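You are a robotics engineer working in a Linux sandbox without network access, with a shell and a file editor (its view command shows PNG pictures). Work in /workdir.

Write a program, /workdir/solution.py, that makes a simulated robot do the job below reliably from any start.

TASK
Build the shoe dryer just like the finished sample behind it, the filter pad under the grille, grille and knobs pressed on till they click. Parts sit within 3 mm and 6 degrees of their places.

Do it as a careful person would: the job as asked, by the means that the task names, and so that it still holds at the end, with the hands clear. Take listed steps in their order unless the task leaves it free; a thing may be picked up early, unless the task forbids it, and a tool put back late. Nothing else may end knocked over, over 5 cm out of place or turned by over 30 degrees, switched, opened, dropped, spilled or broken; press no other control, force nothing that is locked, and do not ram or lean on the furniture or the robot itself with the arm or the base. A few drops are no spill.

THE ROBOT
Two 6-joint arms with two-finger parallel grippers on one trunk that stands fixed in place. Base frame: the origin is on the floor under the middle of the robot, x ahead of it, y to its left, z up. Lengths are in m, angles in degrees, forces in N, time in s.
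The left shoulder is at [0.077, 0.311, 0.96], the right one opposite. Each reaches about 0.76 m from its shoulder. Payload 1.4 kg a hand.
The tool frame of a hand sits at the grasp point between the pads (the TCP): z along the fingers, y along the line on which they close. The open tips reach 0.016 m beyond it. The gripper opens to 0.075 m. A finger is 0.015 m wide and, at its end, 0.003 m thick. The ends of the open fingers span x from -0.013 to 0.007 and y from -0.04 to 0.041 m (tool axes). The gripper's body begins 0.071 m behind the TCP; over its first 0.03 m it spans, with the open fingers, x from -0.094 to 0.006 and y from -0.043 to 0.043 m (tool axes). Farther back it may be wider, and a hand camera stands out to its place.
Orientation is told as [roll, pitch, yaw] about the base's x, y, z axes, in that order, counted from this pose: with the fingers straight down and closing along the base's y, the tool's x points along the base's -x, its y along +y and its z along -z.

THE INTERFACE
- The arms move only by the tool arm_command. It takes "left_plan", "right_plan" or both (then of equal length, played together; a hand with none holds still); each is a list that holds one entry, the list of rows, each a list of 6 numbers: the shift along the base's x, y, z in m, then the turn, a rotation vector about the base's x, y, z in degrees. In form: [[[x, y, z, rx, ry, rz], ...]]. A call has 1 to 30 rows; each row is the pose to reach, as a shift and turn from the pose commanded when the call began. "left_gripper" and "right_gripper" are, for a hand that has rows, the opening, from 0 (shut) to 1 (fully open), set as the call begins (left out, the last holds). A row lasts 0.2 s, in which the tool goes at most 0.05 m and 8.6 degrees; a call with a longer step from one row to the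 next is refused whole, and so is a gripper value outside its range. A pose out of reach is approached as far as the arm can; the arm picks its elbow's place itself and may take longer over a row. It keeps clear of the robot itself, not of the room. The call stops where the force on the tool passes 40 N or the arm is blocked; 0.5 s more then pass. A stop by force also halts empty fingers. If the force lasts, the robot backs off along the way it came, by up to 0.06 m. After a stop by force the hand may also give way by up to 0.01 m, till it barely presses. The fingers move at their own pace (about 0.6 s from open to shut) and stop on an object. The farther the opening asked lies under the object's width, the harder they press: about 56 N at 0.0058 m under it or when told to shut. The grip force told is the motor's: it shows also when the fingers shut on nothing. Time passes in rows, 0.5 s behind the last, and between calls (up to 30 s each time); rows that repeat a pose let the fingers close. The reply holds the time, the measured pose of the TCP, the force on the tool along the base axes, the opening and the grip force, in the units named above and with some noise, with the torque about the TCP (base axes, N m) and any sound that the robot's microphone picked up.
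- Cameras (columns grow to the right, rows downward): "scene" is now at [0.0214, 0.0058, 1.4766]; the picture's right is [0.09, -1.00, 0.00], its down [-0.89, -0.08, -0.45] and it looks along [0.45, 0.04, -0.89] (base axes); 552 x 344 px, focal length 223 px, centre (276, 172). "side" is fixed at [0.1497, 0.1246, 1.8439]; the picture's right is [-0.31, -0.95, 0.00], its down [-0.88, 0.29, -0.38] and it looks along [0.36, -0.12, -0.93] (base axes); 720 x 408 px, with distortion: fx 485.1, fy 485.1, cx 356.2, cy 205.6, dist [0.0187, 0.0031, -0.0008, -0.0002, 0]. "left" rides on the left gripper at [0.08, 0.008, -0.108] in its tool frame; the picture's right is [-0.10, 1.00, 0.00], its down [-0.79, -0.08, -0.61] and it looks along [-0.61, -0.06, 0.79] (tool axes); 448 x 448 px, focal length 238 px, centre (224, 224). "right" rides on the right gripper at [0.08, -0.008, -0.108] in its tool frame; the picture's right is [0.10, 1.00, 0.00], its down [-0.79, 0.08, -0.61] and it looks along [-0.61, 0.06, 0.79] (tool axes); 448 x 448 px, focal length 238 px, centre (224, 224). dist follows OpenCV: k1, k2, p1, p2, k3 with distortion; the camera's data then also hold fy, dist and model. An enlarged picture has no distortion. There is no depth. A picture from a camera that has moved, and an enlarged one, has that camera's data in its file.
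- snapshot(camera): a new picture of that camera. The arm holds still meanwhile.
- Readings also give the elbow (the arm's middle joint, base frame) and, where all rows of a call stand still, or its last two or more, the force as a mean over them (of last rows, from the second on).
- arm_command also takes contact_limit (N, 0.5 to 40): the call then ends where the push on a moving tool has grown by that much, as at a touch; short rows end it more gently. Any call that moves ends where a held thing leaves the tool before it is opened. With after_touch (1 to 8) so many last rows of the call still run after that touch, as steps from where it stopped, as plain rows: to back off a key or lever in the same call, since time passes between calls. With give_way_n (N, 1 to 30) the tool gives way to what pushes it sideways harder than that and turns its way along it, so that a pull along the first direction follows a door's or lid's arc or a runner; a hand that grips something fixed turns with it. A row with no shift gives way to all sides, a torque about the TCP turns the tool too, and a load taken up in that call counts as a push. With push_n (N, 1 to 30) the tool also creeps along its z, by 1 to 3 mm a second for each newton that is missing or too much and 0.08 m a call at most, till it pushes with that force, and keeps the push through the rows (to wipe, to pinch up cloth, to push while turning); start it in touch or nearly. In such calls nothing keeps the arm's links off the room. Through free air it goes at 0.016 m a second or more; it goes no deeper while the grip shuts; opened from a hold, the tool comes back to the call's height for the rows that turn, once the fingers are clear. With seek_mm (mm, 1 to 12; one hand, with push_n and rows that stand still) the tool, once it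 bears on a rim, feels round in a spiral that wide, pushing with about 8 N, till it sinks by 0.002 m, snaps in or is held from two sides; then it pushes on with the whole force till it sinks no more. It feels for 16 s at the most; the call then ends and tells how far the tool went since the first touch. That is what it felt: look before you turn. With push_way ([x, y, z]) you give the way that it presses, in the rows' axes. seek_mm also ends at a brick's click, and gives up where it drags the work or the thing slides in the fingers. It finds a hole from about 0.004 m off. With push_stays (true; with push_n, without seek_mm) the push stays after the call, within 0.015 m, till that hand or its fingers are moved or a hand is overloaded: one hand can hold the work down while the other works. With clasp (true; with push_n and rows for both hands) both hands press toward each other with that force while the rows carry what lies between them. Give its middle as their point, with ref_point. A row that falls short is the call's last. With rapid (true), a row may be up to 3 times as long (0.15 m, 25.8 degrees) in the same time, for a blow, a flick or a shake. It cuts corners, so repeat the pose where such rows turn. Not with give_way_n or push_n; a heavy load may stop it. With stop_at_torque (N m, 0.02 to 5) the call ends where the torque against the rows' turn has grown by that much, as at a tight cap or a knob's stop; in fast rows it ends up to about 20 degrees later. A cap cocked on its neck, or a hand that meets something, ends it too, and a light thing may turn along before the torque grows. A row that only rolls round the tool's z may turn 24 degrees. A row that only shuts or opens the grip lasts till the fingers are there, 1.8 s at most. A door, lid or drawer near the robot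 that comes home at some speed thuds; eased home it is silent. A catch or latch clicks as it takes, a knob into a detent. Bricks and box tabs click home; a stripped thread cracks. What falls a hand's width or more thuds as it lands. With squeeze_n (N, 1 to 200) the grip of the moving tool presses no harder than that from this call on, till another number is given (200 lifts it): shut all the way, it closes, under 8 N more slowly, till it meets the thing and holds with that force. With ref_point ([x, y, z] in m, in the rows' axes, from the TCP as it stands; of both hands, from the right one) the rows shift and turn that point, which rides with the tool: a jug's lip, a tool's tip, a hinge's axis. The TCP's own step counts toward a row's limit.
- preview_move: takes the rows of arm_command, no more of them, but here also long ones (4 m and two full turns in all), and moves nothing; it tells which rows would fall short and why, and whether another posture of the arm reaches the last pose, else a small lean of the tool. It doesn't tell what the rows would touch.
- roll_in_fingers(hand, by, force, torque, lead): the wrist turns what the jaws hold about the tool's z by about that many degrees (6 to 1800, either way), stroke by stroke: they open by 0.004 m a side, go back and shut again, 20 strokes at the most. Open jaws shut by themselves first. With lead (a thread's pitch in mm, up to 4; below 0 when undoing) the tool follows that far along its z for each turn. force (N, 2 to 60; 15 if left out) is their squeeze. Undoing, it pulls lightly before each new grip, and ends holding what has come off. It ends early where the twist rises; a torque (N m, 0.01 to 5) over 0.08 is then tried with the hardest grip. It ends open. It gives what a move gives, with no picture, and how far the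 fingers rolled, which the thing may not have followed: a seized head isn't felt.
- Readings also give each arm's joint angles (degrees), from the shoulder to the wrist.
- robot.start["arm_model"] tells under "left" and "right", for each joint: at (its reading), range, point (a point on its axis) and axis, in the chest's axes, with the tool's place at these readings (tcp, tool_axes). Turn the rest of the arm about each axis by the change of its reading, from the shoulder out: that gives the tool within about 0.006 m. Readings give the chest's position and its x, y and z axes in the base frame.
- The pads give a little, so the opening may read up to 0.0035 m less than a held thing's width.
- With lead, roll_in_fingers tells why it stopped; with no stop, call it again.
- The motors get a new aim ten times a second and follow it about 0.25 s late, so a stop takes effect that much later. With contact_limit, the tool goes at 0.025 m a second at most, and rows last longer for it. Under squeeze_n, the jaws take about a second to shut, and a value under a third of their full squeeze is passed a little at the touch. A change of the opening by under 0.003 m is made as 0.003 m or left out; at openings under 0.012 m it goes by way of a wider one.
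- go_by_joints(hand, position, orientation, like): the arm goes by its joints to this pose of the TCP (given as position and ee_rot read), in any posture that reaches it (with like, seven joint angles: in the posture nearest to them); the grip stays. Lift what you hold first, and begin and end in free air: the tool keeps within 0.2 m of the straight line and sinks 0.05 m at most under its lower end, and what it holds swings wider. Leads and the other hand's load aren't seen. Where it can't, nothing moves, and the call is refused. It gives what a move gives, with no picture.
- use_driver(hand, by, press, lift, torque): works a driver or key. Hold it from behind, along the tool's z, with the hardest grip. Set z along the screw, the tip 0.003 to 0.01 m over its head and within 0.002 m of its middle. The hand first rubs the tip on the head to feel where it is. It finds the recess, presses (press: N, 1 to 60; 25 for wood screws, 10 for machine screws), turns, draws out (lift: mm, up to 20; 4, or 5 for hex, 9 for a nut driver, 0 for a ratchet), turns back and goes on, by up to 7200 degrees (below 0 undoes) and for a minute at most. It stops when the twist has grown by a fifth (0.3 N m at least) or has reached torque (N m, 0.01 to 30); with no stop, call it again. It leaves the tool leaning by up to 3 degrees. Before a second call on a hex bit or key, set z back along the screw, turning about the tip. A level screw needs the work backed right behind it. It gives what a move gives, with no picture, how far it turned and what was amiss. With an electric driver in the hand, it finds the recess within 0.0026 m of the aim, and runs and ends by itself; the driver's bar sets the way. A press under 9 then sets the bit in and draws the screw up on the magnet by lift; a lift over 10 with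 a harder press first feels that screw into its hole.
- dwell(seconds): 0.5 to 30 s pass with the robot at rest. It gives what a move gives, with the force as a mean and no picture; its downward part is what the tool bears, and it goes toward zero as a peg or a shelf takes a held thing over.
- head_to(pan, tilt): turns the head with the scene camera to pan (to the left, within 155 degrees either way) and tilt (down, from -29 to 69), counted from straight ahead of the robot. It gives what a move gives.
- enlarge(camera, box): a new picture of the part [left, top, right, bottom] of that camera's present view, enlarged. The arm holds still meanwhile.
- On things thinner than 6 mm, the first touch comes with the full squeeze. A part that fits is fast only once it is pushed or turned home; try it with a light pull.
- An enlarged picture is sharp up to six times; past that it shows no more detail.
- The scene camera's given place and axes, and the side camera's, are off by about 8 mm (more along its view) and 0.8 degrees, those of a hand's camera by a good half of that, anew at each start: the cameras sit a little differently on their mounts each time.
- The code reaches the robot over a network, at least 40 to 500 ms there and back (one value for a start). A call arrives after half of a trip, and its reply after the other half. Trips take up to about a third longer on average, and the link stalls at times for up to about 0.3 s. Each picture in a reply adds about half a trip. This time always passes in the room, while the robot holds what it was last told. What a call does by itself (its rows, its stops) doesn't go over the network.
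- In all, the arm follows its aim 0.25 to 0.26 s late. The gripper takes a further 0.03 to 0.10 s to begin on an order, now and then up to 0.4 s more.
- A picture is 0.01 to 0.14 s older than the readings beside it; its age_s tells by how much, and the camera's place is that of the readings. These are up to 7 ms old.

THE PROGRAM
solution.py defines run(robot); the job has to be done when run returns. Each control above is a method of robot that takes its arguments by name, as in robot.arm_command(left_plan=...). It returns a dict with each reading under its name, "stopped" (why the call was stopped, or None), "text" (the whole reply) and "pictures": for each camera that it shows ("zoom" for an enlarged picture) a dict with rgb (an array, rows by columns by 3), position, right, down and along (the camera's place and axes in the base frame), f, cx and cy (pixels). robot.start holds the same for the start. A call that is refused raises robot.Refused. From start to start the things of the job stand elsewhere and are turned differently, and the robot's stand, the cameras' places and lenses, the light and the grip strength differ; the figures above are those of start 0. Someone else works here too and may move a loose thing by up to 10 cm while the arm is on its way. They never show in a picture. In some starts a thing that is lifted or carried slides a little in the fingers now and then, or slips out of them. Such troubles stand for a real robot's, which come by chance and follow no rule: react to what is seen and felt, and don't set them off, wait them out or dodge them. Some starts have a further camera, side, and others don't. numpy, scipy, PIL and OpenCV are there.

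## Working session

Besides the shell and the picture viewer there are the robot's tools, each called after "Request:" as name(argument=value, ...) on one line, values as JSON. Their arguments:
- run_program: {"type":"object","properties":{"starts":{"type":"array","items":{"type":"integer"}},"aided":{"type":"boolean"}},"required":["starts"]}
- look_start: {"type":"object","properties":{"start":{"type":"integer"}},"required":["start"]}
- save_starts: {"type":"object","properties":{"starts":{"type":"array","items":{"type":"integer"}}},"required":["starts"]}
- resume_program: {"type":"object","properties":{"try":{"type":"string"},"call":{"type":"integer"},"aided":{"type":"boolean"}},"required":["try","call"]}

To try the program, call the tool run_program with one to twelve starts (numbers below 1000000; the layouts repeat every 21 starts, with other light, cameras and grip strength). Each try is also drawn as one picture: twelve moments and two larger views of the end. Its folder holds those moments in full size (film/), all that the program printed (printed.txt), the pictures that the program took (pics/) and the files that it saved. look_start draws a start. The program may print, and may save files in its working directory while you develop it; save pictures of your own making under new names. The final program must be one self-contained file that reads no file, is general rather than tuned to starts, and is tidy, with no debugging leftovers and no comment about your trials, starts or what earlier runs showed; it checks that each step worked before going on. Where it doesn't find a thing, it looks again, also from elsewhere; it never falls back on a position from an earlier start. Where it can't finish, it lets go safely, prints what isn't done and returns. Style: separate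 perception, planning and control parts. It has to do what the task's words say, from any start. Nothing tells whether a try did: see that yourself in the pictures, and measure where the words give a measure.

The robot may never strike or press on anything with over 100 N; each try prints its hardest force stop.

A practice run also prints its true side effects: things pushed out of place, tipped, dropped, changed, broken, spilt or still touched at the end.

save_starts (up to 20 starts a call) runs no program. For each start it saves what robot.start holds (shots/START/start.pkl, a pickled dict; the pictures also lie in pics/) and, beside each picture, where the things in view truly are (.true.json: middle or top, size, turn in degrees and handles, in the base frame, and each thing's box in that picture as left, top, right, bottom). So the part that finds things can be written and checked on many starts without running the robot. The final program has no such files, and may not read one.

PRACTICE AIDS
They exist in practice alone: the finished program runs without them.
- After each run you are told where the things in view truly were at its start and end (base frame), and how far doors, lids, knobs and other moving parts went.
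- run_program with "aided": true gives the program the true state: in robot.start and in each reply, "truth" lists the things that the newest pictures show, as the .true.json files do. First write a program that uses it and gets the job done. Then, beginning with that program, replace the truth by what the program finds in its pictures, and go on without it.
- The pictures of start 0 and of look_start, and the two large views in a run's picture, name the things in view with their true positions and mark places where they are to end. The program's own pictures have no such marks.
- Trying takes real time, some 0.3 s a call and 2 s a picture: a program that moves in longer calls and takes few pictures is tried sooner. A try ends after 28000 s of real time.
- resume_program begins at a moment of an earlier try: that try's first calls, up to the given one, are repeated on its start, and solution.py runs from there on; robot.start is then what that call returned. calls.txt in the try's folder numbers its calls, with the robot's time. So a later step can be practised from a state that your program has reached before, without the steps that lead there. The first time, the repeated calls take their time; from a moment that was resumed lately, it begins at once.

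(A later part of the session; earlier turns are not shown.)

```bash
cd /workdir; cat src/b_robot.py src/b_scene.py src/c_edges.py
```

```text
SIDES = {"left": 1, "right": -1}
UPPER_ARM, FOREARM, WRIST, HAND = 0.264, (0.245, 0, 0.06), 0.074, (0.044, 0, 0.1663)
TOOL_DOWN = rot(1, np.pi)
STRAIGHT = -np.arctan2(FOREARM[0], FOREARM[2])   # the elbow's angle in a stretched arm


def shoulder_of(side):
    return shift(0.06, 0.3 * side, 0.96)


def chain(side, q):
    """Frames of the shoulder, upper arm, forearm, wrist and tool for joint angles along q's last axis."""
    q = np.moveaxis(q, -1, 0)
    shoulder = shoulder_of(side) @ rot(2, q[0]) @ shift(x=0.02)
    upper = shoulder @ rot(1, q[1])
    fore = upper @ shift(z=UPPER_ARM) @ rot(1, q[2])
    wrist = fore @ shift(*FOREARM) @ rot(1, q[3])
    return shoulder, upper, fore, wrist, wrist @ shift(x=WRIST) @ rot(2, q[4]) @ rot(0, q[5]) @ rot(1, np.pi / 2) @ shift(*HAND)


def solve(side, T):
    """Joint angles for tool poses. Out of reach, the elbow comes out straight."""
    flange = inv(shoulder_of(side)) @ T @ inv(shift(*HAND)) @ rot(1, -np.pi / 2)
    x, y, z = np.moveaxis(flange[..., :3, 3], -1, 0)
    swing = np.arctan2(y, x)
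    M = rot(2, -swing) @ flange
    pitch = (np.arctan2(-M[..., 2, 0], M[..., 0, 0]) + np.pi / 2) % (2 * np.pi) - np.pi / 2
    out, up = np.hypot(x, y) - 0.02 - WRIST * np.cos(pitch), z + WRIST * np.sin(pitch)
    fore = norm(np.array(FOREARM))
    bend = np.arccos(np.clip((out ** 2 + up ** 2 - UPPER_ARM ** 2 - fore ** 2) / (2 * UPPER_ARM * fore), -1, 1))
    lean = np.arctan2(out, up) - np.arctan2(fore * np.sin(bend), UPPER_ARM + fore * np.cos(bend))
    elbow = bend + STRAIGHT
    yaw, roll = np.arcsin(np.clip(M[..., 1, 0], -1, 1)), np.arctan2(-M[..., 1, 2], M[..., 1, 1])
    return np.stack([swing, lean, elbow, pitch - lean - elbow, yaw, roll], -1)


def finger_shape(side):
    """A finger in the tool's frame, with its inner face at y = 0."""
    tip, kink, root, foot = (rect(6 - back, thick, z, (6 + back) / 2, side * thick / 2)
                             for back, thick, z in ((-6, 3, 14), (-26, 8.5, -12), (-47, 18, -40), (-94, 28, -62)))
    return Shape(sharp=[np.vstack([tip, kink]), np.vstack([kink, root]), np.vstack([root, foot])])


FINGERS = {side: finger_shape(side) for side in (-1, 1)}
PALM = Shape(sharp=[cuboid(100, 90, -104, -62, -44), cylinder(33, -200, -104, -44, sides=12)])
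CAMERA_ARM = Shape(sharp=[cuboid(90, 20, -132, -114, 35), cuboid(30, 44, -136, -110, 92)])
LINKS = [Shape(sharp=[cuboid(110, 110, -75, 40, -10)]),
         Shape(sharp=[cuboid(70, 84, -30, 290)]),
         Shape(sharp=[cuboid(130, 100, -40, 95, 25), cuboid(200, 70, 25, 95, 180)]),
         Shape(sharp=[cuboid(140, 70, -35, 95, 38)])]
TRUNK = Shape(sharp=[cuboid(270, 880, 840, 895, 25), cuboid(90, 90, 895, 1400, -20)])

# For collision checks, the hand as spheres (x, y, z, radius). A finger's y counts from its inner face.
FINGER_SPHERES = MM * np.array([(x, r, z, r) for z, r, xs in (
    (13.5, 1.5, (-5, 5)), (5, 2.5, (-10, 3.5)), (-3, 3.5, (-17, -7, 2)), (-13, 4.5, (-24, -12, 1)),
    (-25, 6.5, (-30, -16, -2)), (-39, 9, (-40, -22, -4)), (-57, 13, (-76, -52, -30, -8))) for x in xs])
HAND_SPHERES = MM * np.array([(x, y, -84, 24) for x in (-72, -44, -16) for y in (-22, 22)]
                             + [(-44, 0, z, 36) for z in (-120, -150, -180)]
                             + [(x, 0, -122, 15) for x in (10, 35, 60)] + [(87, y, -118, 20) for y in (-8, 8)])
FOREARM_SPHERES = MM * np.array([(x, 0, 60, 42) for x in (85, 125, 165, 205, 245)])
WRIST_SPHERES = MM * np.array([(37, 0, 0, 40), (74, 0, 55, 45)])


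def hand_spheres(opening):
    """The hand's spheres in the tool's frame, for an opening or an array of them."""
    finger = FINGER_SPHERES + np.multiply.outer(opening, [0, 0.5, 0, 0])[..., None, :]
    body = np.broadcast_to(HAND_SPHERES, finger.shape[:-2] + HAND_SPHERES.shape)
    return np.concatenate([finger, finger * [1, -1, 1, 1], body], -2)


def carried(T, spheres):
    centres = apply(T, spheres[..., :3])
    return np.concatenate([centres, np.broadcast_to(spheres[..., 3:], centres.shape[:-1] + (1,))], -1)


def hand_things(tool, opening):
    return [(FINGERS[side], tool @ shift(y=side * opening / 2)) for side in FINGERS] + [(PALM, tool)]


class ArmModel:
    """Where an arm truly is for given readings. Its errors are learnt from its camera's views of the base."""

    # Errors: the six joints' zeros, the sag of three joints per metre of lever, the arm's root, the camera's mount.
    PRIOR = np.r_[np.array([1.5, 2, 2, 3, 3, 3]) * DEG, np.full(3, 1.5 * DEG), spread(15, [0.3, 0.3, 1]), spread(4, 0.5)]
    UNEXPLAINED = spread(0.7, 0.2)

    def __init__(self, side, lens, ahead):
        self.side, self.lens = side, lens
        self.errors, self.covariance, self.sightings = np.zeros(len(self.PRIOR)), np.diag(self.PRIOR ** 2), []
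        self.face(ahead)

    def face(self, ahead):
        """Keeps the arm on the side of the work, since the room behind the robot is unknown."""
        self.ahead = ahead
        self.low = np.array([max(ahead / DEG - 105, -145), -45, -66, -88, -88, -118]) * DEG
        self.high = np.array([min(ahead / DEG + 105, 145), 116, 80, 88, 88, 118]) * DEG

    def slack(self, q):
        """How far the joints are from their limits."""
        return np.minimum(q - self.low, self.high - q).min(-1)

    def bias(self, q, errors):
        _, upper, fore, wrist, tool = chain(self.side, q)
        hand = (tool @ shift(-0.044, 0, -0.1))[..., :2, 3]
        outward = np.stack([np.cos(q[..., 0]), np.sin(q[..., 0])], -1)
        levers = np.stack([((hand - joint[..., :2, 3]) * outward).sum(-1) for joint in (upper, fore, wrist)], -1)
        return errors[:6] + (levers * errors[6:9]) @ np.eye(6)[1:4]

    def root(self, errors):
        return shoulder_of(self.side) @ twist(errors[9:15]) @ inv(shoulder_of(self.side))

    def frames(self, q, errors=None):
        errors = self.errors if errors is None else errors
        return [self.root(errors) @ frame for frame in chain(self.side, q + self.bias(q, errors))]

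    def tool(self, q):
        return self.frames(q)[-1]

    def camera(self, q, errors=None):
        errors = self.errors if errors is None else errors
        return self.frames(q, errors)[-1] @ self.lens @ twist(errors[15:])

    @property
    def mount(self):
        """The camera's pose in the tool's frame."""
        return self.lens @ twist(self.errors[15:])

    def joints_at(self, camera):
        return self.joints(camera @ inv(self.mount))

    def joints(self, T):
        """The readings at which the tool truly has these poses. Out of reach, they lie beyond the limits."""
        true = solve(self.side, inv(self.root(self.errors)) @ T)
        q = true - self.bias(true - self.errors[:6], self.errors)
        q[..., 2] = np.where(true[..., 2] < STRAIGHT + 2 * DEG, STRAIGHT, q[..., 2])
        return q

    def things(self, q, opening):
        frames = self.frames(q)
        return hand_things(frames[-1], opening) + list(zip(LINKS, frames))

    def link_spheres(self, q):
        _, _, fore, wrist, _ = self.frames(q)
        return np.concatenate([carried(fore, FOREARM_SPHERES), carried(wrist, WRIST_SPHERES)], -2)

    def doubt(self, q, T):
        """Covariance, in its own frame, of where a thing at T will appear to the camera."""
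        seen = inv(self.camera(q)) @ T
        steps = np.eye(len(self.errors)) * 1e-5
        J = np.array([untwist(inv(T) @ self.camera(q, self.errors + step) @ seen) for step in steps]).T / 1e-5
        return J @ self.covariance @ J.T + np.diag(self.UNEXPLAINED ** 2)

    def learn(self, q, base, seen, information):
        """Takes in that the base, standing at `base`, had the pose `seen` in the camera's frame."""
        covariance = inv(information + np.eye(6)) + np.diag(self.UNEXPLAINED ** 2)
        self.sightings.append((q, inv(base), seen, np.linalg.cholesky(inv(covariance)).T))
        qs, into_base, seens, weights = map(np.array, zip(*self.sightings))

        def misfit(scaled):
            off = into_base @ self.camera(qs, scaled * self.PRIOR) @ seens
            off = np.c_[off[:, :3, 3], Rotation.from_matrix(off[:, :3, :3]).as_rotvec()]
            return np.r_[np.einsum("nij,nj->ni", weights, off).ravel(), scaled]

        result = least_squares(misfit, self.errors / self.PRIOR, loss="soft_l1", f_scale=2.5)
        self.errors = result.x * self.PRIOR
        self.covariance = inv(result.jac.T @ result.jac) * np.outer(self.PRIOR, self.PRIOR)


@dataclass(eq=False)
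class Part:
    kind: Kind
    T: np.ndarray
    unseen: int = 0   # how often a hand's camera has failed to see it


@dataclass(eq=False)
class Seat:
    kind: Kind
    place: np.ndarray      # in the base's frame
    under: "Seat" = None   # the seat that has to be filled first
    part: Part = None

    @property
    def ready(self):
        return self.part is None and (self.under is None or self.under.part is not None)


def is_seated(kind, T, goal):
    return is_near(T, goal, 0.004, 6, kind.turns > 2) and T[2, 3] - goal[2, 3] < 0.0027


TABLE = Shape(sharp=[cuboid(3000, 3000, -BASE_HEIGHT - 100, -BASE_HEIGHT)])
PLINTH = Shape(sharp=[cuboid(282, 156, -BASE_HEIGHT - 70, -BASE_HEIGHT)])
FINISHED = Shape(sharp=[cuboid(250, 124, -BASE_HEIGHT, 20), cuboid(230, 50, 20, 150, y=20)])
WORK_AREA = rect(1.16, 0.48, -BASE_HEIGHT * MM)   # in the base's frame


@dataclass
class Scene:
    """What is known of the table."""
    base: np.ndarray
    sample: list = field(default_factory=list)   # (shape, pose) pairs
    seats: list = field(default_factory=list)
    parts: list = field(default_factory=list)    # all that are not in a hand
    spots: list = field(default_factory=list)    # places on the table that are known to bear a part
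    phantoms: list = field(default_factory=list)   # (shape, pose) of what was taken for a part and wasn't one
    failures: list = field(default_factory=list)   # of each failed move: the kind, and the tool's poses at both ends

    @property
    def level(self):
        return self.base[2, 3] - BASE_HEIGHT * MM

    @property
    def loose(self):
        return [part for part in self.parts if all(seat.part is not part for seat in self.seats)]

    @property
    def open_seats(self):
        return [seat for seat in self.seats if seat.part is None]

    @property
    def work_points(self):
        x, y = np.mgrid[-0.5:0.51:0.025, -0.2:0.21:0.025].reshape(2, -1)
        return apply(self.base, np.c_[x, y, np.full(len(x), -0.04)])

    def home(self, seat, T):
        """The pose of a part in its seat that is turned most like T."""
        return most_like(T, self.base @ seat.place @ seat.kind.twins)

    def sunk(self, part):
        """How far a part reaches into the base."""
        lowest = min(apply(inv(self.base) @ part.T, part.kind.shape.points), key=lambda point: point[2])
        return max(-lowest[2], 0) if (abs(lowest[:2]) < BASE.high[:2]).all() else 0

    def remove(self, part):
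        self.parts.remove(part)
        for seat in self.seats:
            if seat.part is part:
                seat.part = None

    def missing(self):
        """The kinds of the parts that are needed and whose whereabouts aren't known."""
        return list((Counter(seat.kind for seat in self.seats) - Counter(part.kind for part in self.parts)).elements())

    def things(self, without=()):
        parts = [(part.kind.shape, part.T) for part in self.parts if part not in without]
        return [(BASE, self.base), *parts, *self.sample]


# ======================================================================================================
# Perception: fitting a shape's edges to a picture
# ======================================================================================================


def camera_pose(picture):
    return pose(np.array([picture["right"], picture["down"], picture["along"]]).T, picture["position"])


def intrinsics(f, centre):
    return np.array([[f, 0, centre[0]], [0, f, centre[1]], [0, 0, 1]])


def project(camera, f, centre, points):
    p = apply(inv(camera), points)
    return p[..., :2] / np.maximum(p[..., 2:], 1e-3) * f + centre


class View:
    """A picture, with the pose T that its camera is believed to have had."""

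    def __init__(self, rgb, f, centre, T, shown=None):
        self.rgb, self.f, self.centre, self.T = rgb, f, np.asarray(centre), T
        self.shown = np.ones(rgb.shape[:2], np.uint8) if shown is None else shown
        self.size = np.array(rgb.shape[1::-1])
        self.image = cv2.GaussianBlur(rgb.astype(np.float32), (0, 0), 0.8)
        self.cache = {}

    @classmethod
    def of(cls, picture, T, gains=1.0):
        rgb = np.clip(picture["rgb"] * gains, 0, 255).astype(np.uint8)
        return cls(rgb, picture["f"], (picture["cx"] - 0.5, picture["cy"] - 0.5), T)

    def facing(self, point, radius, size):
        """The part of the view within the radius round a point, as a camera aimed at that point would see it."""
        way = point - self.T[:3, 3]
        T = moved(self.T, np.r_[0, 0, 0, turn_between(self.T[:3, 2], way)])
        f, centre = size / 2 * norm(way) / radius, np.full(2, (size - 1) / 2)
        source = intrinsics(self.f, self.centre) @ self.T[:3, :3].T @ T[:3, :3] @ inv(intrinsics(f, centre))
        image = cv2.GaussianBlur(self.rgb, (0, 0), 0.4 * self.f / f) if self.f > 1.5 * f else self.rgb
        flags = cv2.INTER_LINEAR | cv2.WARP_INVERSE_MAP
        rgb = cv2.warpPerspective(image, source, (size, size), flags=flags, borderMode=cv2.BORDER_REPLICATE)
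        return View(rgb, f, centre, T, cv2.warpPerspective(self.shown, source, (size, size), flags=flags))

    def pixels(self, points, T=np.eye(4)):
        return project(inv(T) @ self.T, self.f, self.centre, points)

    def rays(self, pixels):
        flat = (np.asarray(pixels, float) - self.centre) / self.f
        return np.concatenate([flat, np.ones(flat.shape[:-1] + (1,))], -1) @ self.T[:3, :3].T

    def on_level(self, pixels, z):
        """Where the pixels' rays meet the level plane at height z."""
        rays = self.rays(pixels)
        return self.T[:3, 3] + rays * (z - self.T[2, 3]) / np.minimum(rays[..., 2:], -1e-3)

    def holds(self, pixels, border=4):
        return ((pixels > border) & (pixels < self.size - 1 - border)).all(-1)


def likeness(view, colour):
    """For each pixel, from 0 to 1, how well it matches a colour."""
    if colour not in view.cache:
        hue, saturation, value = cv2.split(cv2.cvtColor(view.image / 255, cv2.COLOR_RGB2HSV))
        saturation *= value / (value + 0.02)
        match = 0
        for (h0, h1), (s0, s1), (v0, v1) in COLOURS[colour]:
            beyond = [(abs((hue - (h0 + h1) / 2 + 180) % 360 - 180) - (h1 - h0) / 2) / 6 - (h1 - h0 == 360),
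                      (s0 - saturation) / 0.14 - (s0 == 0), (saturation - s1) / 0.14 - (s1 == 1),
                      (v0 - value) / 0.1 - (v0 == 0), (value - v1) / 0.14 - (v1 == 1)]
            match = np.maximum(match, np.clip(0.5 - np.maximum.reduce(beyond), 0, 1))
        view.cache[colour] = match.astype(np.float32)
    return view.cache[colour]


def silhouette(view, things):
    """Mask of the pixels that (shape, pose) pairs cover."""
    mask = np.zeros(view.rgb.shape[:2], np.uint8)
    for shape, T in things:
        for solid in shape.solids:
            if apply(inv(view.T) @ T, solid)[:, 2].min() > 0.005:
                corners = np.clip(view.pixels(solid, T), -2e4, 2e4)
                cv2.fillConvexPoly(mask, cv2.convexHull((corners * 16).astype(np.int32)), 1, shift=4)
    return mask


def grown(mask, by):
    disc = cv2.getStructuringElement(cv2.MORPH_ELLIPSE, (2 * abs(by) + 1,) * 2)
    return (cv2.dilate if by > 0 else cv2.erode)(mask, disc)


def lookup(image, pixels):
    x, y = pixels[..., 0].astype(np.float32), pixels[..., 1].astype(np.float32)
    return cv2.remap(image, x, y, cv2.INTER_LINEAR, borderMode=cv2.BORDER_REPLICATE)


def hidden(points, eye, shape):
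    """Which points a shape hides from the eye, all in the shape's frame."""
    way, length = unit(eye - points), norm(eye - points)
    out = np.zeros(len(points), bool)
    along = ((shape.middle - points) * way).sum(1, keepdims=True)
    near = np.flatnonzero(norm(points + along * way - shape.middle) < shape.radius)
    for planes in shape.planes if len(near) else ():
        height = points[near] @ planes[:, :3].T + planes[:, 3] + 5e-5
        slope = way[near] @ planes[:, :3].T
        t = -height / np.where(abs(slope) < 1e-9, 1e-9, slope)
        enter, leave = np.where(slope <= -1e-9, t, -9).max(1), np.where(slope > -1e-9, t, 9).min(1)
        out[near] |= np.maximum(enter, 6e-4) < np.minimum(leave, length[near])
    if len(shape.pits):
        at_rim = points[:, :2] - way[:, :2] * points[:, 2:] / np.maximum(way[:, 2:], 1e-3)
        within = [(abs(p[:, None] - shape.pits[:, 2:]) < shape.pits[:, :2] / 2).all(2) for p in (at_rim, points[:, :2])]
        out &= ~((within[0] & within[1]).any(1) & (points[:, 2] < 0))
    return out


@dataclass
class EdgePoints:
    points: np.ndarray    # in the shape's frame
    pixels: np.ndarray
    normals: np.ndarray   # in the picture: into a marking, out of an outline
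    outline: np.ndarray
    marking: np.ndarray


def edge_points(shape, T, view, others=(), gap=5, most=500, vents=True):
    """Points along those edges of a shape that the view shows; `others` are (shape, pose) pairs in the way."""
    eye, roles = (inv(T) @ view.T)[:3, 3], shape.roles
    facing = np.einsum("ekj,ej->ek", shape.normals, unit(eye - shape.ends[:, 0]))
    outline = (facing.prod(1) < 0) & (roles != RIDGE)
    crease = (facing.min(1) > 0.25 * (roles == RIDGE)) & (roles != SMOOTH) & (vents | (roles != VENT))
    edges = np.flatnonzero(outline | crease)
    ahead = (apply(inv(view.T) @ T, shape.ends[edges])[..., 2] > 0.01).all(1)
    ends = view.pixels(shape.ends[edges], T)
    length = np.minimum(norm(ends[:, 1] - ends[:, 0]), 3000) * ahead
    total = np.r_[0, np.cumsum(length)]
    at = np.arange(gap / 2, total[-1], gap)
    k = np.searchsorted(total, at) - 1
    edges, share = edges[k], ((at - total[k]) / length[k])[:, None]
    points = shape.ends[edges, 0] * (1 - share) + shape.ends[edges, 1] * share
    keep = np.flatnonzero(view.holds(view.pixels(points, T)))
    keep = keep[::1 + len(keep) // most]
    keep = keep[~hidden(points[keep], eye, shape)]
    for other, where in others:
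        X = inv(where) @ T
        keep = keep[~hidden(apply(X, points[keep]), apply(X, eye[None])[0], other)]
    edges, points = edges[keep], points[keep]
    pixels = view.pixels(points, T)
    tangent = unit(view.pixels(points + 1e-4 * unit(shape.ends[edges, 1] - shape.ends[edges, 0]), T) - pixels)
    normals = np.c_[tangent[:, 1], -tangent[:, 0]]
    outward = view.pixels(points + 1e-4 * shape.normals[edges].sum(1), T) - pixels
    normals[outline[edges] & ((outward * normals).sum(1) < 0)] *= -1
    return EdgePoints(points, pixels, normals, outline[edges], roles[edges] >= DARK)


def find_edges(view, seen, reach, colour=None):
    """For each edge point: how far along its normal the likeliest edge lies, and how clear it is (0 to 1)."""
    steps = np.arange(-np.ceil(2 * reach) - 3, np.ceil(2 * reach) + 4)
    line = seen.pixels[:, None] + steps[:, None] * seen.normals[:, None]
    aside = 1.5 * seen.normals[:, None, ::-1] * [-1, 1]
    profile = sum(lookup(view.image, line + k * aside) for k in (-1, 0, 1)) / 3
    change = profile[:, 2:] - profile[:, :-2]
    slope = norm(change)
    slope[seen.marking[:, None] & (change.sum(2) > 0)] = 0
    peaks = np.zeros_like(slope)
    peaks[:, 1:-1] = slope[:, 1:-1] * ((slope[:, 1:-1] >= slope[:, 2:]) & (slope[:, 1:-1] > slope[:, :-2]))
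    strength = np.maximum(peaks * 14 / np.sqrt(norm(profile[:, 1:-1]) + 60) - 5, 0)
    clear = np.minimum(strength / 25, 1)
    merit = np.sqrt(strength) * np.exp(-0.5 * (steps[1:-1] / reach) ** 2)
    if colour:
        inside = lookup(likeness(view, colour), line[:, 1:-1] - 2.5 * seen.normals[:, None])
        fitting = np.where(seen.marking[:, None], 1, 0.15 + 0.85 * inside)
        merit, clear = merit * fitting, clear * fitting
    i, k = np.arange(len(merit)), merit.argmax(1).clip(1, merit.shape[1] - 2)
    a, b, c = slope[i, k - 1], slope[i, k], slope[i, k + 1]
    return steps[k + 1] + np.clip(0.5 * (a - c) / np.minimum(a - 2 * b + c, -1e-6), -0.5, 0.5), clear[i, k]


def edge_jacobian(view, T, points, normals):
    """Pixels that each point moves along its normal for a twist of the shape in its own frame."""
    M = inv(view.T) @ T
    p = apply(M, points)
    pull = np.c_[normals, -(normals * p[:, :2] / p[:, 2:]).sum(1)] * view.f / p[:, 2:] @ M[:3, :3]
    return np.c_[pull, np.cross(points, pull)]


@dataclass
class Fit:
    T: np.ndarray
    quality: float = 0.0   # share of the edge points that lie on an edge of the picture
    count: int = 0
    information: np.ndarray = field(default_factory=lambda: np.zeros((6, 6)))


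def fit_shape(shape, guess, sigma, views, others=(), colour=None, start=None, reaches=(6, 4, 3, 2, 1.5)):
    """The pose near the guess (standard deviations sigma, in the shape's frame) that fits the views best."""
    T = guess if start is None else start
    prior = np.diag(1 / np.asarray(sigma) ** 2) if np.ndim(sigma) == 1 else inv(sigma)
    result = Fit(T)
    for reach in reaches:
        matches = []
        for view in views:
            # Each vent looks like the next, so they only count once the rest has come close.
            close = reach <= max(2, 1.2 * MM * view.f / norm(T[:3, 3] - view.T[:3, 3]))
            seen = edge_points(shape, T, view, others, vents=close)
            if len(seen.points) >= 5:
                offset, clear = find_edges(view, seen, reach, colour)
                matches.append((view, seen, seen.pixels + offset[:, None] * seen.normals, clear))
        if not matches:
            return Fit(T)
        for softness in (0.8, 0.6, 0.45):
            information, pull, hits = np.zeros((6, 6)), -prior @ untwist(inv(guess) @ T), []
            for view, seen, targets, clear in matches:
                miss = ((targets - view.pixels(seen.points, T)) * seen.normals).sum(1)
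                J = edge_jacobian(view, T, seen.points, seen.normals)
                weight = clear / (1 + (miss / (reach * softness)) ** 2) ** 2 / 4
                information += J.T @ (J * weight[:, None])
                pull += J.T @ (weight * miss)
                hits.append(np.minimum(3 * clear, 1) * (abs(miss) < 1.3))
            T = T @ twist(np.linalg.solve(prior + information, pull))
        hits = np.concatenate(hits)
        result = Fit(T, float(hits.mean()), len(hits), information)
    return result
```

```bash
cd /workdir; cat src/d_finding.py
```

```text
# ======================================================================================================
# Perception: finding things
# ======================================================================================================


def middle_of(shape, T):
    return T[:3, :3] @ shape.middle + T[:3, 3]


def edge_layers(view):
    """Eight maps of how clear an edge of each direction is, smeared so that a near miss still counts."""
    dx, dy = cv2.Sobel(view.image, -1, 1, 0) / 8, cv2.Sobel(view.image, -1, 0, 1) / 8
    xx, xy, yy = (dx * dx).sum(2), (dx * dy).sum(2), (dy * dy).sum(2)
    size = np.sqrt(xx + yy) * 14 / np.sqrt(norm(view.image) + 60)
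    clear, angle = size / (size + 10), 0.5 * np.arctan2(2 * xy, xx - yy)
    layers = [grown(clear * np.cos(angle - k * np.pi / 8) ** 8, 1) for k in range(8)]
    return [np.where(view.shown, cv2.GaussianBlur(layer, (0, 0), 0.9), 0.25) for layer in layers]


def scan(kind, poses, view, reach, others=(), level=True, best=3):
    """Slides each pose by up to `reach` across the view and returns the likeliest results.

    With `level` the poses keep their height, else their distance from the camera.
    """
    shape, middle = kind.shape, middle_of(kind.shape, poses[0])
    distance = norm(middle - view.T[:3, 3])
    pixel = np.clip(shape.radius / 32, 0.7 * MM, 2 * MM)
    radius = shape.radius * distance / max(distance - shape.radius, distance / 2) + 6 * pixel
    window = view.facing(middle, radius + reach, int(2 * (radius + reach) / pixel))
    span = int(reach / pixel) + 1
    colour = np.where(window.shown, likeness(window, kind.colour), 0.4)
    layers = np.pad(np.array(edge_layers(window) + [colour], np.float32), ((0, 0), (span, span), (span, span)), "edge")
    slid = np.lib.stride_tricks.sliding_window_view(layers, (2 * span + 1,) * 2, axis=(1, 2))

    def mean(layer, pixels):
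        x, y = np.clip(pixels.round().astype(int), 0, window.size - 1).T
        return slid[layer, y, x].mean(0) if len(x) else 0

    results = []
    for T in poses:
        seen = edge_points(shape, T, window, others, gap=4, most=150)
        if len(seen.points) < 8:
            continue
        rim, outward = seen.pixels[seen.outline], seen.normals[seen.outline]
        direction = np.round(np.arctan2(seen.normals[:, 1], seen.normals[:, 0]) * 8 / np.pi).astype(int) % 8
        score = mean(direction, seen.pixels) + 0.5 * mean(8, rim - 3 * outward) - 0.35 * mean(8, rim + 3 * outward)
        y, x = np.unravel_index(score.argmax(), score.shape)
        here = middle_of(shape, T)
        pixels = window.pixels(here[None]) + [x - span, y - span]
        there = window.on_level(pixels, here[2]) if level else view.T[:3, 3] + unit(window.rays(pixels)) * norm(here - view.T[:3, 3])
        results.append((score.max(), shift(*there[0] - here) @ T))
    return [T for _, T in sorted(results, key=lambda result: -result[0])[:best]]


def bare_pixels(shape, T, view, others):
    """Masks of a shape's silhouette, and of what the other things leave visible of it."""
    own = silhouette(view, [(shape, T)])
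    nearer = [(s, X) for s, X in others if hidden(apply(inv(X) @ T, shape.skin), (inv(X) @ view.T)[:3, 3], s).any()]
    bare = own & view.shown & ~grown(silhouette(view, [thing for thing in nearer if thing[0] is not BASE]), 1)
    for _, X in (thing for thing in nearer if thing[0] is BASE):
        above = apply(inv(X) @ T, shape.points)
        if abs(above[:, :2].mean(0) / BASE.high[:2]).max() < 1:
            above[:, 2] = np.maximum(above[:, 2], -0.003)
            bare &= cv2.fillConvexPoly(np.zeros_like(own), cv2.convexHull(view.pixels(above, X).astype(np.int32)), 1)
        else:
            bare &= ~silhouette(view, [(BASE, X)])
    return own, bare


def window_on(shape, T, view):
    return view.facing(middle_of(shape, T), 1.25 * shape.radius + 5 * MM, 128)


def visible_share(shape, T, view, others):
    own, bare = bare_pixels(shape, T, window_on(shape, T, view), others)
    return bare.sum() / max(own.sum(), 1)


def colour_agreement(kind, T, view, others=()):
    """From 0 to 1: the part's colour should fill its silhouette and end at its outline."""
    window = window_on(kind.shape, T, view)
    own, bare = bare_pixels(kind.shape, T, window, others)
    inside = (grown(own, -2) & bare) > 0
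    around = (grown(own, 6) & ~grown(own, 2) & window.shown & ~grown(silhouette(window, others), 1)) > 0
    colour = likeness(window, kind.colour)
    if inside.sum() <= 0.12 * own.sum():
        return 0.0
    return float(colour[inside].mean() * (1 - (colour[around].mean() if around.any() else 0)))


@dataclass
class Finding:
    kind: Kind
    T: np.ndarray
    score: float = 0.0
    fit: Fit = None


def own_axes(T, sigma):
    """Covariance in the frame T of errors whose standard deviations are given along the outer frame's axes."""
    turn = np.kron(np.eye(2), T[:3, :3])
    return turn.T @ np.diag(sigma ** 2) @ turn


def reaches_for(view, T, slack):
    """How far to look for edges, round by round, when they may be off by the length `slack`."""
    pixels = slack * view.f / norm(T[:3, 3] - view.T[:3, 3])
    return [r for r in (20, 14, 9, 6) if r < pixels] + [4, 3, 2, 1.5]


def locate(kind, poses, view, reach, sigma, others=(), level=True, best=3):
    """The pose that the view bears out best, starting from rough poses; sigma is along the world's axes."""
    found = Finding(kind, poses[0])
    starts = scan(kind, poses, view, reach, others, level, best)
    if kind is SHOE and level and len(poses) > 1:
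        starts += [T @ SHOE_REVERSED for T in starts[:1]]
    if len(poses) == 1:
        starts.append(poses[0])
    for T in starts:
        reaches = reaches_for(view, T, max(4 * MM, kind.shape.radius / 12))
        fit = fit_shape(kind.shape, T, own_axes(T, sigma), [view], others, kind.colour, reaches=reaches)
        score = (fit.quality + colour_agreement(kind, fit.T, view, others)) / 2
        if score > found.score:
            found = Finding(kind, fit.T, score, fit)
    return found


def resting_poses(kind, rest, pixel, level, view):
    """A part lying in one way on a level top, seen at a pixel, in all its directions."""
    height = level + middle_of(kind.shape, rest)[2]
    x, y, _ = view.on_level([pixel], height)[0]
    same = np.sum((rest @ kind.twins @ inv(rest))[:, 2, 2] > 0.99)
    return shift(x, y, level) @ rot(2, np.arange(0, 360 / same - 1, 15) * DEG) @ rest


def seeds(view, colour, free, scale, most):
    """The middles of the patches of a colour within the mask `free`, which the caller may shrink meanwhile."""
    taken = np.zeros_like(free)
    for _ in range(most):
        density = cv2.blur(likeness(view, colour) * (free & ~taken), (scale, scale))
        _, peak, _, pixel = cv2.minMaxLoc(cv2.blur(density, (scale, scale)))
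        if peak < 0.3:
            return
        cv2.circle(taken, pixel, int(1.3 * scale), 1, -1)
        yield pixel


def level_mask(view, T, w, d, z, x=0, y=0):
    """Mask of a level rectangle, given in mm in the frame T."""
    corners = apply(T, rect(w, d, z, x, y) * MM)
    outline = np.concatenate([np.linspace(a, b, 20) for a, b in zip(corners, np.roll(corners, 1, axis=0))])
    outline = outline[apply(inv(view.T), outline)[:, 2] > 0.03]
    mask = np.zeros_like(view.shown)
    if len(outline):
        cv2.fillConvexPoly(mask, cv2.convexHull(view.pixels(outline).astype(np.int32)), 1)
    return mask & view.shown


def pixel_scale(view, length, level):
    return max(int(length * view.f / norm(view.on_level([view.size / 2], level)[0] - view.T[:3, 3])), 2)


ON_A_TOP = spread([6, 6, 1], [0.5, 0.5, 10])
USUAL_HEIGHT = 0.78   # of the base's top on a work bench; the search starts there


def find_base(view, others):
    """The empty base: a white box with six dark openings, with its front toward the robot."""
    best = Finding(DRYER_BASE, None)
    free = level_mask(view, np.eye(4), 2000, 2000, USUAL_HEIGHT / MM) & ~silhouette(view, others)
    for pixel in seeds(view, "white", free, pixel_scale(view, 0.07, USUAL_HEIGHT), 40):
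        for level in USUAL_HEIGHT + np.array([0, -0.07, 0.07]):
            x, y, _ = view.on_level([pixel], level)[0]
            if np.hypot(x, y) < 0.95 and best.score < 0.7:
                poses = shift(x, y, level) @ rot(2, np.arctan2(y, x) + np.arange(-138, -40, 8) * DEG)
                finding = locate(DRYER_BASE, poses, view, 0.1, spread(40, [1.5, 1.5, 6]), others, best=2)
                best = max(best, finding, key=lambda f: f.score)
    return best


def find_sample(view, base, others):
    """The sample's base: a white box like the empty one, on a plinth behind it."""
    best = Finding(SAMPLE_BASE, None)
    free = level_mask(view, base, 900, 450, 50, y=350) & ~silhouette(view, [*others, (BASE, base)])
    for pixel in seeds(view, "white", free, pixel_scale(view, 0.04, base[2, 3]), 12):
        for level in base[2, 3] + np.arange(0.02, 0.11, 0.02) if best.score < 0.68 else ():
            poses = pose(base[:3, :3], view.on_level([pixel], level)[0]) @ rot(2, np.array([0, -5, 5]) * DEG)
            finding = locate(SAMPLE_BASE, poses, view, 0.12, spread(20, [0.3, 0.3, 4]), others, best=1)
            best = max(best, finding, key=lambda f: f.score)
    return best


def read_sample(view, sample, others):
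    """The seats that the sample shows filled, in the order to fill them: low and front before high and back."""

    def seat(kind, spot, height, under=None, turn=0):
        return Seat(kind, shift(*np.r_[spot, height] * MM) @ rot(2, turn * DEG), under)

    def likelihood(seats):
        return sum(locate(s.kind, [sample @ s.place], view, 2 * MM, spread(1.5, 0.5), [*others, (BASE, sample)]
                          + [(t.kind.shape, sample @ t.place) for t in seats if t is not s], best=1).score for s in seats)

    def columns(spot):
        for duct in DUCTS:
            below, height = seat(duct, spot, -SOCKET_DEPTH), duct.shape.high[2] / MM - SOCKET_DEPTH - SPIGOT
            for nozzle, turn in ((MITTEN, 0), (SHOE, 0), (SHOE, 180)):
                yield [below, seat(nozzle, spot, height, below, turn)]

    pad = seat(PAD, WELL, -SOCKET_DEPTH)
    knobs = max(([seat(kind, pin, 1) for kind, pin in zip(order, PINS)]
                 for order in itertools.permutations((HEAT_KNOB, TIMER_KNOB))), key=likelihood)
    uprights = [max(columns(spot), key=likelihood) for spot in DUCT_SOCKETS]
    seats = [pad, seat(GRILLE, WELL, 0, pad), *knobs, seat(CEDAR, SLOT, -SOCKET_DEPTH)]
    for duct in (SHORT_DUCT, LONG_DUCT):
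        seats += [column[k] for k in (0, 1) for column in uprights if column[0].kind is duct]
    return seats


def find_parts(view, wanted, free, base, known):
    """Finds parts of the wanted kinds where the mask `free` allows. `known` holds (shape, pose) pairs."""
    found, free = [], free.copy()
    table, on_base = base[2, 3] - BASE_HEIGHT * MM, silhouette(view, [(BASE, base)])
    for colour in COLOURS:
        kinds = [kind for kind in dict.fromkeys(wanted) if kind.colour == colour]
        needed, good = sum(kind in kinds for kind in wanted), 0
        for pixel in seeds(view, colour, free, pixel_scale(view, 0.014, table), 3 * needed + 10 if kinds else 0):
            others = known + [(f.kind.shape, f.T) for f in found]
            best = Finding(None, None)
            levels = (table, base[2, 3]) if on_base[pixel[::-1]] else (table,)
            for fallen, level in itertools.product((False, True), levels):
                for kind in kinds if best.score < 0.8 else ():
                    for rest in kind.rests[1:] if fallen else kind.rests[:1]:
                        poses = resting_poses(kind, rest, pixel, level, view)
                        finding = locate(kind, poses, view, kind.shape.radius * 0.8 + 5 * MM, ON_A_TOP, others)
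                        over_base = abs(middle_of(kind.shape, inv(base) @ finding.T)[:2] / BASE.high[:2]).max() < 1
                        finding.score -= 0.08 * fallen + 0.1 * over_base + (over_base == (level == table))
                        best = max(best, finding, key=lambda f: f.score)
            if best.score > 0.58:
                found.append(best)
                free &= ~grown(silhouette(view, [(best.kind.shape, best.T)]), 2)
                good += best.score > 0.75
            if good >= needed:
                break
    found.sort(key=lambda f: -f.score)
    return [f for k, f in enumerate(found) if sum(g.kind is f.kind for g in found[:k]) < wanted.count(f.kind)]


def best_fit(kind, guesses, covariance, views, others, slack):
    """The best of the fits from each guess, as seen in the first view."""
    best = Finding(kind, guesses[0])
    for T in guesses:
        fit = fit_shape(kind.shape, T, covariance, views, others, kind.colour, reaches=reaches_for(views[0], T, slack))
        score = 0.7 * fit.quality + 0.3 * colour_agreement(kind, fit.T, views[0], others)
        best = max(best, Finding(kind, fit.T, score, fit), key=lambda f: f.score)
    return best


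def find_held(kind, tool, hold, views, others, turns=(0,)):
    """A part in the fingers. It may have slid between them, or turned upright by one of `turns` (degrees)."""
    def doubt(slide, swing):
        lever = adjoint(inv(hold) @ shift(z=PINCH))
        return lever @ np.diag(spread([slide, 1, slide], [0.8, swing, 0.8 + 5 * (len(turns) > 1)]) ** 2) @ lever.T

    T = tool @ hold
    best = best_fit(kind, [T], doubt(2, 2), views, others, 0.003)
    if best.score < 0.75 or len(turns) > 1:
        pinch = tool @ shift(z=PINCH)
        swung = [moved(pinch, np.r_[0, 0, 0, 0, 0, turn * DEG]) @ rot(1, swing * DEG) @ inv(pinch) @ T
                 for turn in turns for swing in range(-28, 29, 7)]
        starts = scan(kind, swung, views[0], 0.014, others, level=False)
        wide = best_fit(kind, starts, doubt(5, 6) + np.diag(spread(0, 3 * (len(turns) > 1)) ** 2), views, others, 0.004) if starts else best
        best = wide if wide.score > best.score + 0.06 else best
    return best if best.score > 0.45 else None


def find_standing(kind, T, views, others):
    """A part that should be seated at T, but may have stuck on the way or tilted."""
    best = best_fit(kind, [T], spread(1.2, 1.5), views, others, 0.003)
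    if best.score < 0.75:
        tilts = [np.eye(4)] + [rot(axis, angle * DEG) for axis in (0, 1) for angle in (-20, -10, 10, 20)]
        guesses = [shift(z=share * kind.entry) @ T @ tilt for share in (0.3, 0.65, 1) for tilt in tilts]
        starts = scan(kind, guesses, views[0], 0.008, others)
        wide = best_fit(kind, starts or [T], spread(3, 5), views, others, 0.004)
        best = wide if wide.score > best.score + 0.1 else best
    return best if best.score > 0.45 else None
```

```bash
cd /workdir; cat src/e_eyes.py
```

```text
# ======================================================================================================
# Perception: the cameras and what they tell about the scene
# ======================================================================================================


class Link:
    """The robot and its latest readings."""

    def __init__(self, robot):
        self.robot, self.reply = robot, robot.start

    def call(self, control, **arguments):
        self.reply = {**self.reply, **getattr(self.robot, control)(**arguments)}
        return self.reply

    def tool(self, hand):
        turn = Rotation.from_euler("xyz", self.reply[hand + "_ee_rot"], degrees=True).as_matrix()
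        return pose(turn, self.reply[hand + "_position"]) @ TOOL_DOWN

    def joints(self, hand):
        return solve(SIDES[hand], self.tool(hand))

    def opening(self, hand):
        return self.reply[hand + "_grip_width"]


class Camera:
    """Gives views that are balanced on the white base. `correct` turns a told camera pose into the believed one."""

    def __init__(self, link, name, told, correct):
        picture = link.robot.start["pictures"][name]
        self.link, self.name, self.told, self.correct = link, name, told, correct
        self.f, self.centre = picture["f"], np.array([picture["cx"], picture["cy"]])
        self.size, self.gains = np.array(picture["rgb"].shape[1::-1]), np.ones(3, np.float32)

    def view(self, picture):
        return View.of(picture, self.correct(camera_pose(picture)), self.gains)

    def whole(self):
        return self.view(self.link.call("snapshot", camera=self.name)["pictures"][self.name])

    def part(self, corner, span):
        corner = np.clip(corner, 0, self.size - span)
        box = [float(v) for v in np.r_[corner, np.minimum(corner + span, self.size)]]
        return self.view(self.link.call("enlarge", camera=self.name, box=box)["pictures"]["zoom"])

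    def bounds(self, points):
        pixels = project(self.correct(self.told()), self.f, self.centre, points).clip(0, self.size)
        return (pixels.min(0) + pixels.max(0)) / 2, np.ptp(pixels, axis=0)

    def close(self, shape, T, margin):
        """An enlarged view of a shape and a margin round it."""
        points = apply(T, shape.skin)[:, None] + margin * np.vstack([np.eye(3), -np.eye(3)])
        middle, extent = self.bounds(points.reshape(-1, 3))
        span = max((extent / self.size).max(), 1 / 6) * self.size
        return self.whole() if span[0] > 0.9 * self.size[0] else self.part(middle - span / 2, span)

    def mosaic(self, points, zoom=3):
        """Enlarged views that cover the points, joined into one."""
        middle, extent = self.bounds(points)
        span = self.size / zoom
        counts = np.clip(np.ceil(extent / span - 0.05), 1, zoom).astype(int)
        first = np.round(np.clip(middle - counts * span / 2, 0, self.size - counts * span) * zoom) / zoom
        rows = [[self.part(first + span * [i, j], span) for i in range(counts[0])] for j in range(counts[1])]
        rgb = np.vstack([np.hstack([tile.rgb for tile in row]) for row in rows])
        return View(rgb, rows[0][0].f, rows[0][0].centre, rows[0][0].T)

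    def balance(self, view, base, others):
        top = view.image[(level_mask(view, base, 240, 114, 0) & ~grown(silhouette(view, others), 3)) > 0]
        top = top[(top.max(1) < 247) & (top.min(1) > 110)]
        if len(top) > 500:
            white = np.median(top, axis=0) / self.gains
            self.gains = (white.mean() / white).astype(np.float32)


class Eyes:
    """Keeps the scene up to date. The head camera's first view of the base fixes the world's frame."""

    def __init__(self, link):
        self.link, self.scene = link, None
        self.head_pose, self.head_error = camera_pose(link.robot.start["pictures"]["scene"]), np.eye(4)
        self.head = Camera(link, "scene", lambda: self.head_pose, lambda told: told @ self.head_error)
        self.models, self.cameras = {}, {}
        for hand, side in SIDES.items():
            lens = inv(link.tool(hand)) @ camera_pose(link.robot.start["pictures"][hand])
            model = self.models[hand] = ArmModel(side, lens, link.reply["head pan, tilt"][0] * DEG)
            self.cameras[hand] = Camera(link, hand, lambda hand=hand, lens=lens: link.tool(hand) @ lens,
                                        lambda told, model=model: model.camera(solve(model.side, told @ inv(model.lens))))

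    def arm_things(self, hand):
        model, q = self.models[hand], self.link.joints(hand)
        return model.things(q, self.link.opening(hand)) + [(CAMERA_ARM, model.tool(q))]

    def robot_things(self):
        return [(TRUNK, np.eye(4))] + [thing for hand in SIDES for thing in self.arm_things(hand)]

    def own_fingers(self, hand, view):
        return hand_things(view.T @ inv(self.models[hand].mount), self.link.opening(hand))

    def aim_head(self, pan, tilt):
        self.link.call("head_to", pan=float(pan), tilt=float(np.clip(tilt, -29, 69)))
        self.head_pose = self.head.whole().T @ inv(self.head_error)

    def discover(self):
        """Finds the base and reads the sample. Tells whether both were seen."""
        view = self.head.whole()
        view = View(cv2.resize(view.rgb, None, fx=2, fy=2, interpolation=cv2.INTER_CUBIC), 2 * view.f, 2 * view.centre + 0.5, view.T)
        rough = find_base(view, self.robot_things())
        if rough.score < 0.55:
            return False
        x, y, z = (rough.T @ shift(y=0.04))[:3, 3] - view.T[:3, 3]
        self.aim_head(np.arctan2(y, x) / DEG, np.arctan2(-z, np.hypot(x, y)) / DEG)
        others = self.robot_things()
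        view = self.head.close(BASE, rough.T, 0.03)
        base = locate(DRYER_BASE, [rough.T], view, 0.03, spread(20, [1, 1, 3]), others)
        if base.score < 0.55:
            return False
        self.head.balance(view, base.T, others)
        level = moved(base.T, np.r_[0, 0, 0, turn_between(base.T[:3, 2], UP)])
        self.head_error = inv(self.head_pose) @ level @ inv(base.T) @ view.T
        sample = find_sample(self.head.mosaic(apply(level, cuboid(0.5, 0.25, 0, 0.1, y=0.3))), level, others)
        if sample.score < 0.5:
            return False
        seats = read_sample(self.head.close(FINISHED, sample.T, 0.005), sample.T, others)
        things = [(PLINTH, sample.T), (BASE, sample.T)] + [(seat.kind.shape, sample.T @ seat.place) for seat in seats]
        self.scene = Scene(level, things, seats)
        for model in self.models.values():
            model.face(np.arctan2(level[1, 1], level[0, 1]))
        return True

    def survey(self):
        """Checks the base and all known parts with the head camera, and looks for the parts that are missing."""
        scene, robot = self.scene, self.robot_things()
        view = self.head.mosaic(apply(scene.base, np.vstack([WORK_AREA, cuboid(0.8, 0.36, -0.05, 0.09)])))
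        self.follow_base(view, robot)
        for part in list(scene.parts):
            others = robot + scene.things([part])
            if visible_share(part.kind.shape, part.T, view, others) < 0.4:
                continue
            if part in scene.loose:
                finding = locate(part.kind, [part.T], view, 0.005, ON_A_TOP, others, best=1)
                if finding.score > 0.55:
                    part.T = finding.T if norm(difference(part.T, finding.T)[:3]) > 0.002 else part.T
                else:
                    scene.remove(part)
            elif colour_agreement(part.kind, part.T, view, others) < 0.1:
                scene.remove(part)
        self.find_seated(view, robot)
        self.search(view, robot)

    def find_seated(self, view, robot):
        """Takes note of parts that turn out to be in their seats."""
        scene = self.scene
        for seat in scene.seats:
            kind, goal = seat.kind, scene.base @ seat.place
            near = [part for part in scene.loose if part.kind is kind and norm(part.T[:3, 3] - goal[:3, 3]) < 0.012]
            others = robot + scene.things(near)
            if seat.ready and (near or kind in scene.missing()) and colour_agreement(kind, goal, view, others) > 0.4:
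                finding = find_standing(kind, goal, [self.head.close(kind.shape, goal, 0.02)], others)
                if finding and finding.score > 0.65 and is_seated(kind, finding.T, goal) and not kind.clicks:
                    seat.part = Part(kind, goal)
                    scene.parts = [part for part in scene.parts if part not in near] + [seat.part]

    def follow_base(self, view, robot):
        scene = self.scene
        others = robot + scene.things()[1:]
        base = locate(DRYER_BASE, [scene.base], view, 0.01, spread([5, 5, 0.1], [0.05, 0.05, 3]), others, best=1)
        if base.fit is None or base.fit.quality < 0.5:
            turned = scene.base @ rot(2, np.arange(-30, 31, 5) * DEG)
            wide = locate(DRYER_BASE, turned, view, 0.12, spread([9, 9, 0.1], [0.05, 0.05, 5]), robot)
            base = wide if wide.score > max(base.score + 0.1, 0.55) else Finding(DRYER_BASE, scene.base)
        if norm(apply(base.T, BASE.points) - apply(scene.base, BASE.points)).max() > 0.002:
            for seat in scene.seats:
                if seat.part:
                    seat.part.T = base.T @ inv(scene.base) @ seat.part.T
            scene.base = base.T

    def search(self, view, robot):
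        scene = self.scene
        if scene.missing():
            known = robot + scene.things()
            covered = silhouette(view, [thing for thing in known if thing[0] is not BASE] + scene.phantoms)
            free = level_mask(view, scene.base, *np.ptp(WORK_AREA, axis=0)[:2] / MM + [60, 100], -BASE_HEIGHT, y=45)
            free &= ~grown(covered, 2)
            found = find_parts(view, scene.missing(), free, scene.base, known)
            scene.parts += [Part(finding.kind, finding.T) for finding in found]

    def search_by_hand(self, hand):
        view = self.cameras[hand].whole()
        self.search(view, self.own_fingers(hand, view))

    def calibrate(self, hand):
        """Learns about an arm's errors from one view of the base. Tells whether the base was seen well."""
        model, scene, camera = self.models[hand], self.scene, self.cameras[hand]
        view = camera.whole()
        others = self.own_fingers(hand, view) + scene.things()[1:]
        unsure = np.sqrt(np.diag(model.doubt(model.joints_at(view.T), scene.base)))
        guesses = scene.base @ rot(2, np.array([0, -0.7, 0.7, -1.5, 1.5, -2.5, 2.5]) * unsure[5])
        base = locate(DRYER_BASE, guesses, view, min(3 * norm(unsure[:3]), 0.08), 2 * unsure.reshape(2, 3).max(1).repeat(3), others, level=False)
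        if base.fit is None or base.fit.quality < 0.7 or base.fit.count < 60:
            return False
        model.learn(model.joints_at(view.T), scene.base, inv(view.T) @ base.T, base.fit.information)
        camera.balance(view, base.T, others)
        return True

    def part_on_table(self, hand, part, reach):
        """Where a part stands, as that arm has to take it; None if it isn't seen there."""
        kind = part.kind
        view = self.cameras[hand].close(kind.shape, part.T, reach + 0.008)
        others = self.own_fingers(hand, view) + self.scene.things([part])
        upright = part.T[2, 2] > 0.99
        guesses = [part.T]
        if reach > 0.01 and not (kind.turns > 2 and upright):
            guesses += [moved(part.T, np.r_[0, 0, 0, 0, 0, turn * DEG]) for turn in (-12, 12)]
        sigma = spread([2.5, 2.5, 1.2], [0.6, 0.6, 4])
        finding = locate(kind, guesses, view, reach, sigma, others, best=1)
        return finding.T if finding.score > 0.55 else None

    def hold_of(self, hand, kind, hold, turns=(0,)):
        """A held part's pose in the tool's frame, given what it's believed to be; None if it isn't seen."""
        model = self.models[hand]
        tool = model.tool(self.link.joints(hand))
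        view = self.cameras[hand].close(kind.shape, tool @ hold, 0.018)
        tool = view.T @ inv(model.mount)
        finding = find_held(kind, tool, hold, [view], self.own_fingers(hand, view), turns)
        return inv(tool) @ finding.T if finding else None

    def at_seat(self, hand, seat, hold=None, part=None, learn=False):
        """Measures a part near its seat with the hand's and the head's camera.

        It is either held (`hold`) or stands free (`part`). Returns its pose, the pose that it is to have and its
        hold, or None if it isn't seen.
        """
        model, scene, camera = self.models[hand], self.scene, self.cameras[hand]
        kind, goal, held = seat.kind, scene.base @ seat.place, part is None
        whole = camera.whole()
        q = model.joints_at(whole.T)
        T = model.tool(q) @ hold if held else part.T
        near, above = camera.close(kind.shape, T, 0.016), self.head.close(kind.shape, T, 0.04)
        things = scene.things([part])[1:]

        others = self.own_fingers(hand, whole) + things + [(kind.shape, T)]
        base = fit_shape(BASE, scene.base, 2 * model.doubt(q, scene.base), [whole, near], others, reaches=(7, 5, 4, 3, 2, 1.5))
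        if base.quality > 0.5:
            if learn:
                model.learn(q, scene.base, inv(whole.T) @ base.T, base.information)
            near.T = scene.base @ inv(base.T) @ near.T
        tool = near.T @ inv(model.mount)
        T = tool @ hold if held else T
        arm = self.own_fingers(hand, near) + self.arm_things(hand)[3:-1]
        base = fit_shape(BASE, scene.base, spread(0.5, 0.05), [above], arm + things + [(kind.shape, T)], reaches=(3, 2, 1.5))
        if base.quality > 0.5:
            above.T = scene.base @ inv(base.T) @ above.T

        views, others = [near, above], arm + things + [(BASE, scene.base)]
        if seat.under and seat.under.kind in DUCTS:
            duct = seat.under.part
            rest = [thing for thing in others if thing[1] is not duct.T] + [(kind.shape, T)]
            fit = fit_shape(duct.kind.shape, scene.base @ seat.under.place, spread([0.5, 0.5, 0.3], 0.7), views, rest,
                            duct.kind.colour, reaches=reaches_for(near, T, 0.002))
            goal = fit.T @ inv(seat.under.place) @ seat.place if fit.quality > 0.4 else goal
        finding = find_held(kind, tool, hold, views, others) if held else find_standing(kind, T, views, others)
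        return (finding.T, most_like(finding.T, goal @ kind.twins), inv(tool) @ finding.T) if finding else None
```

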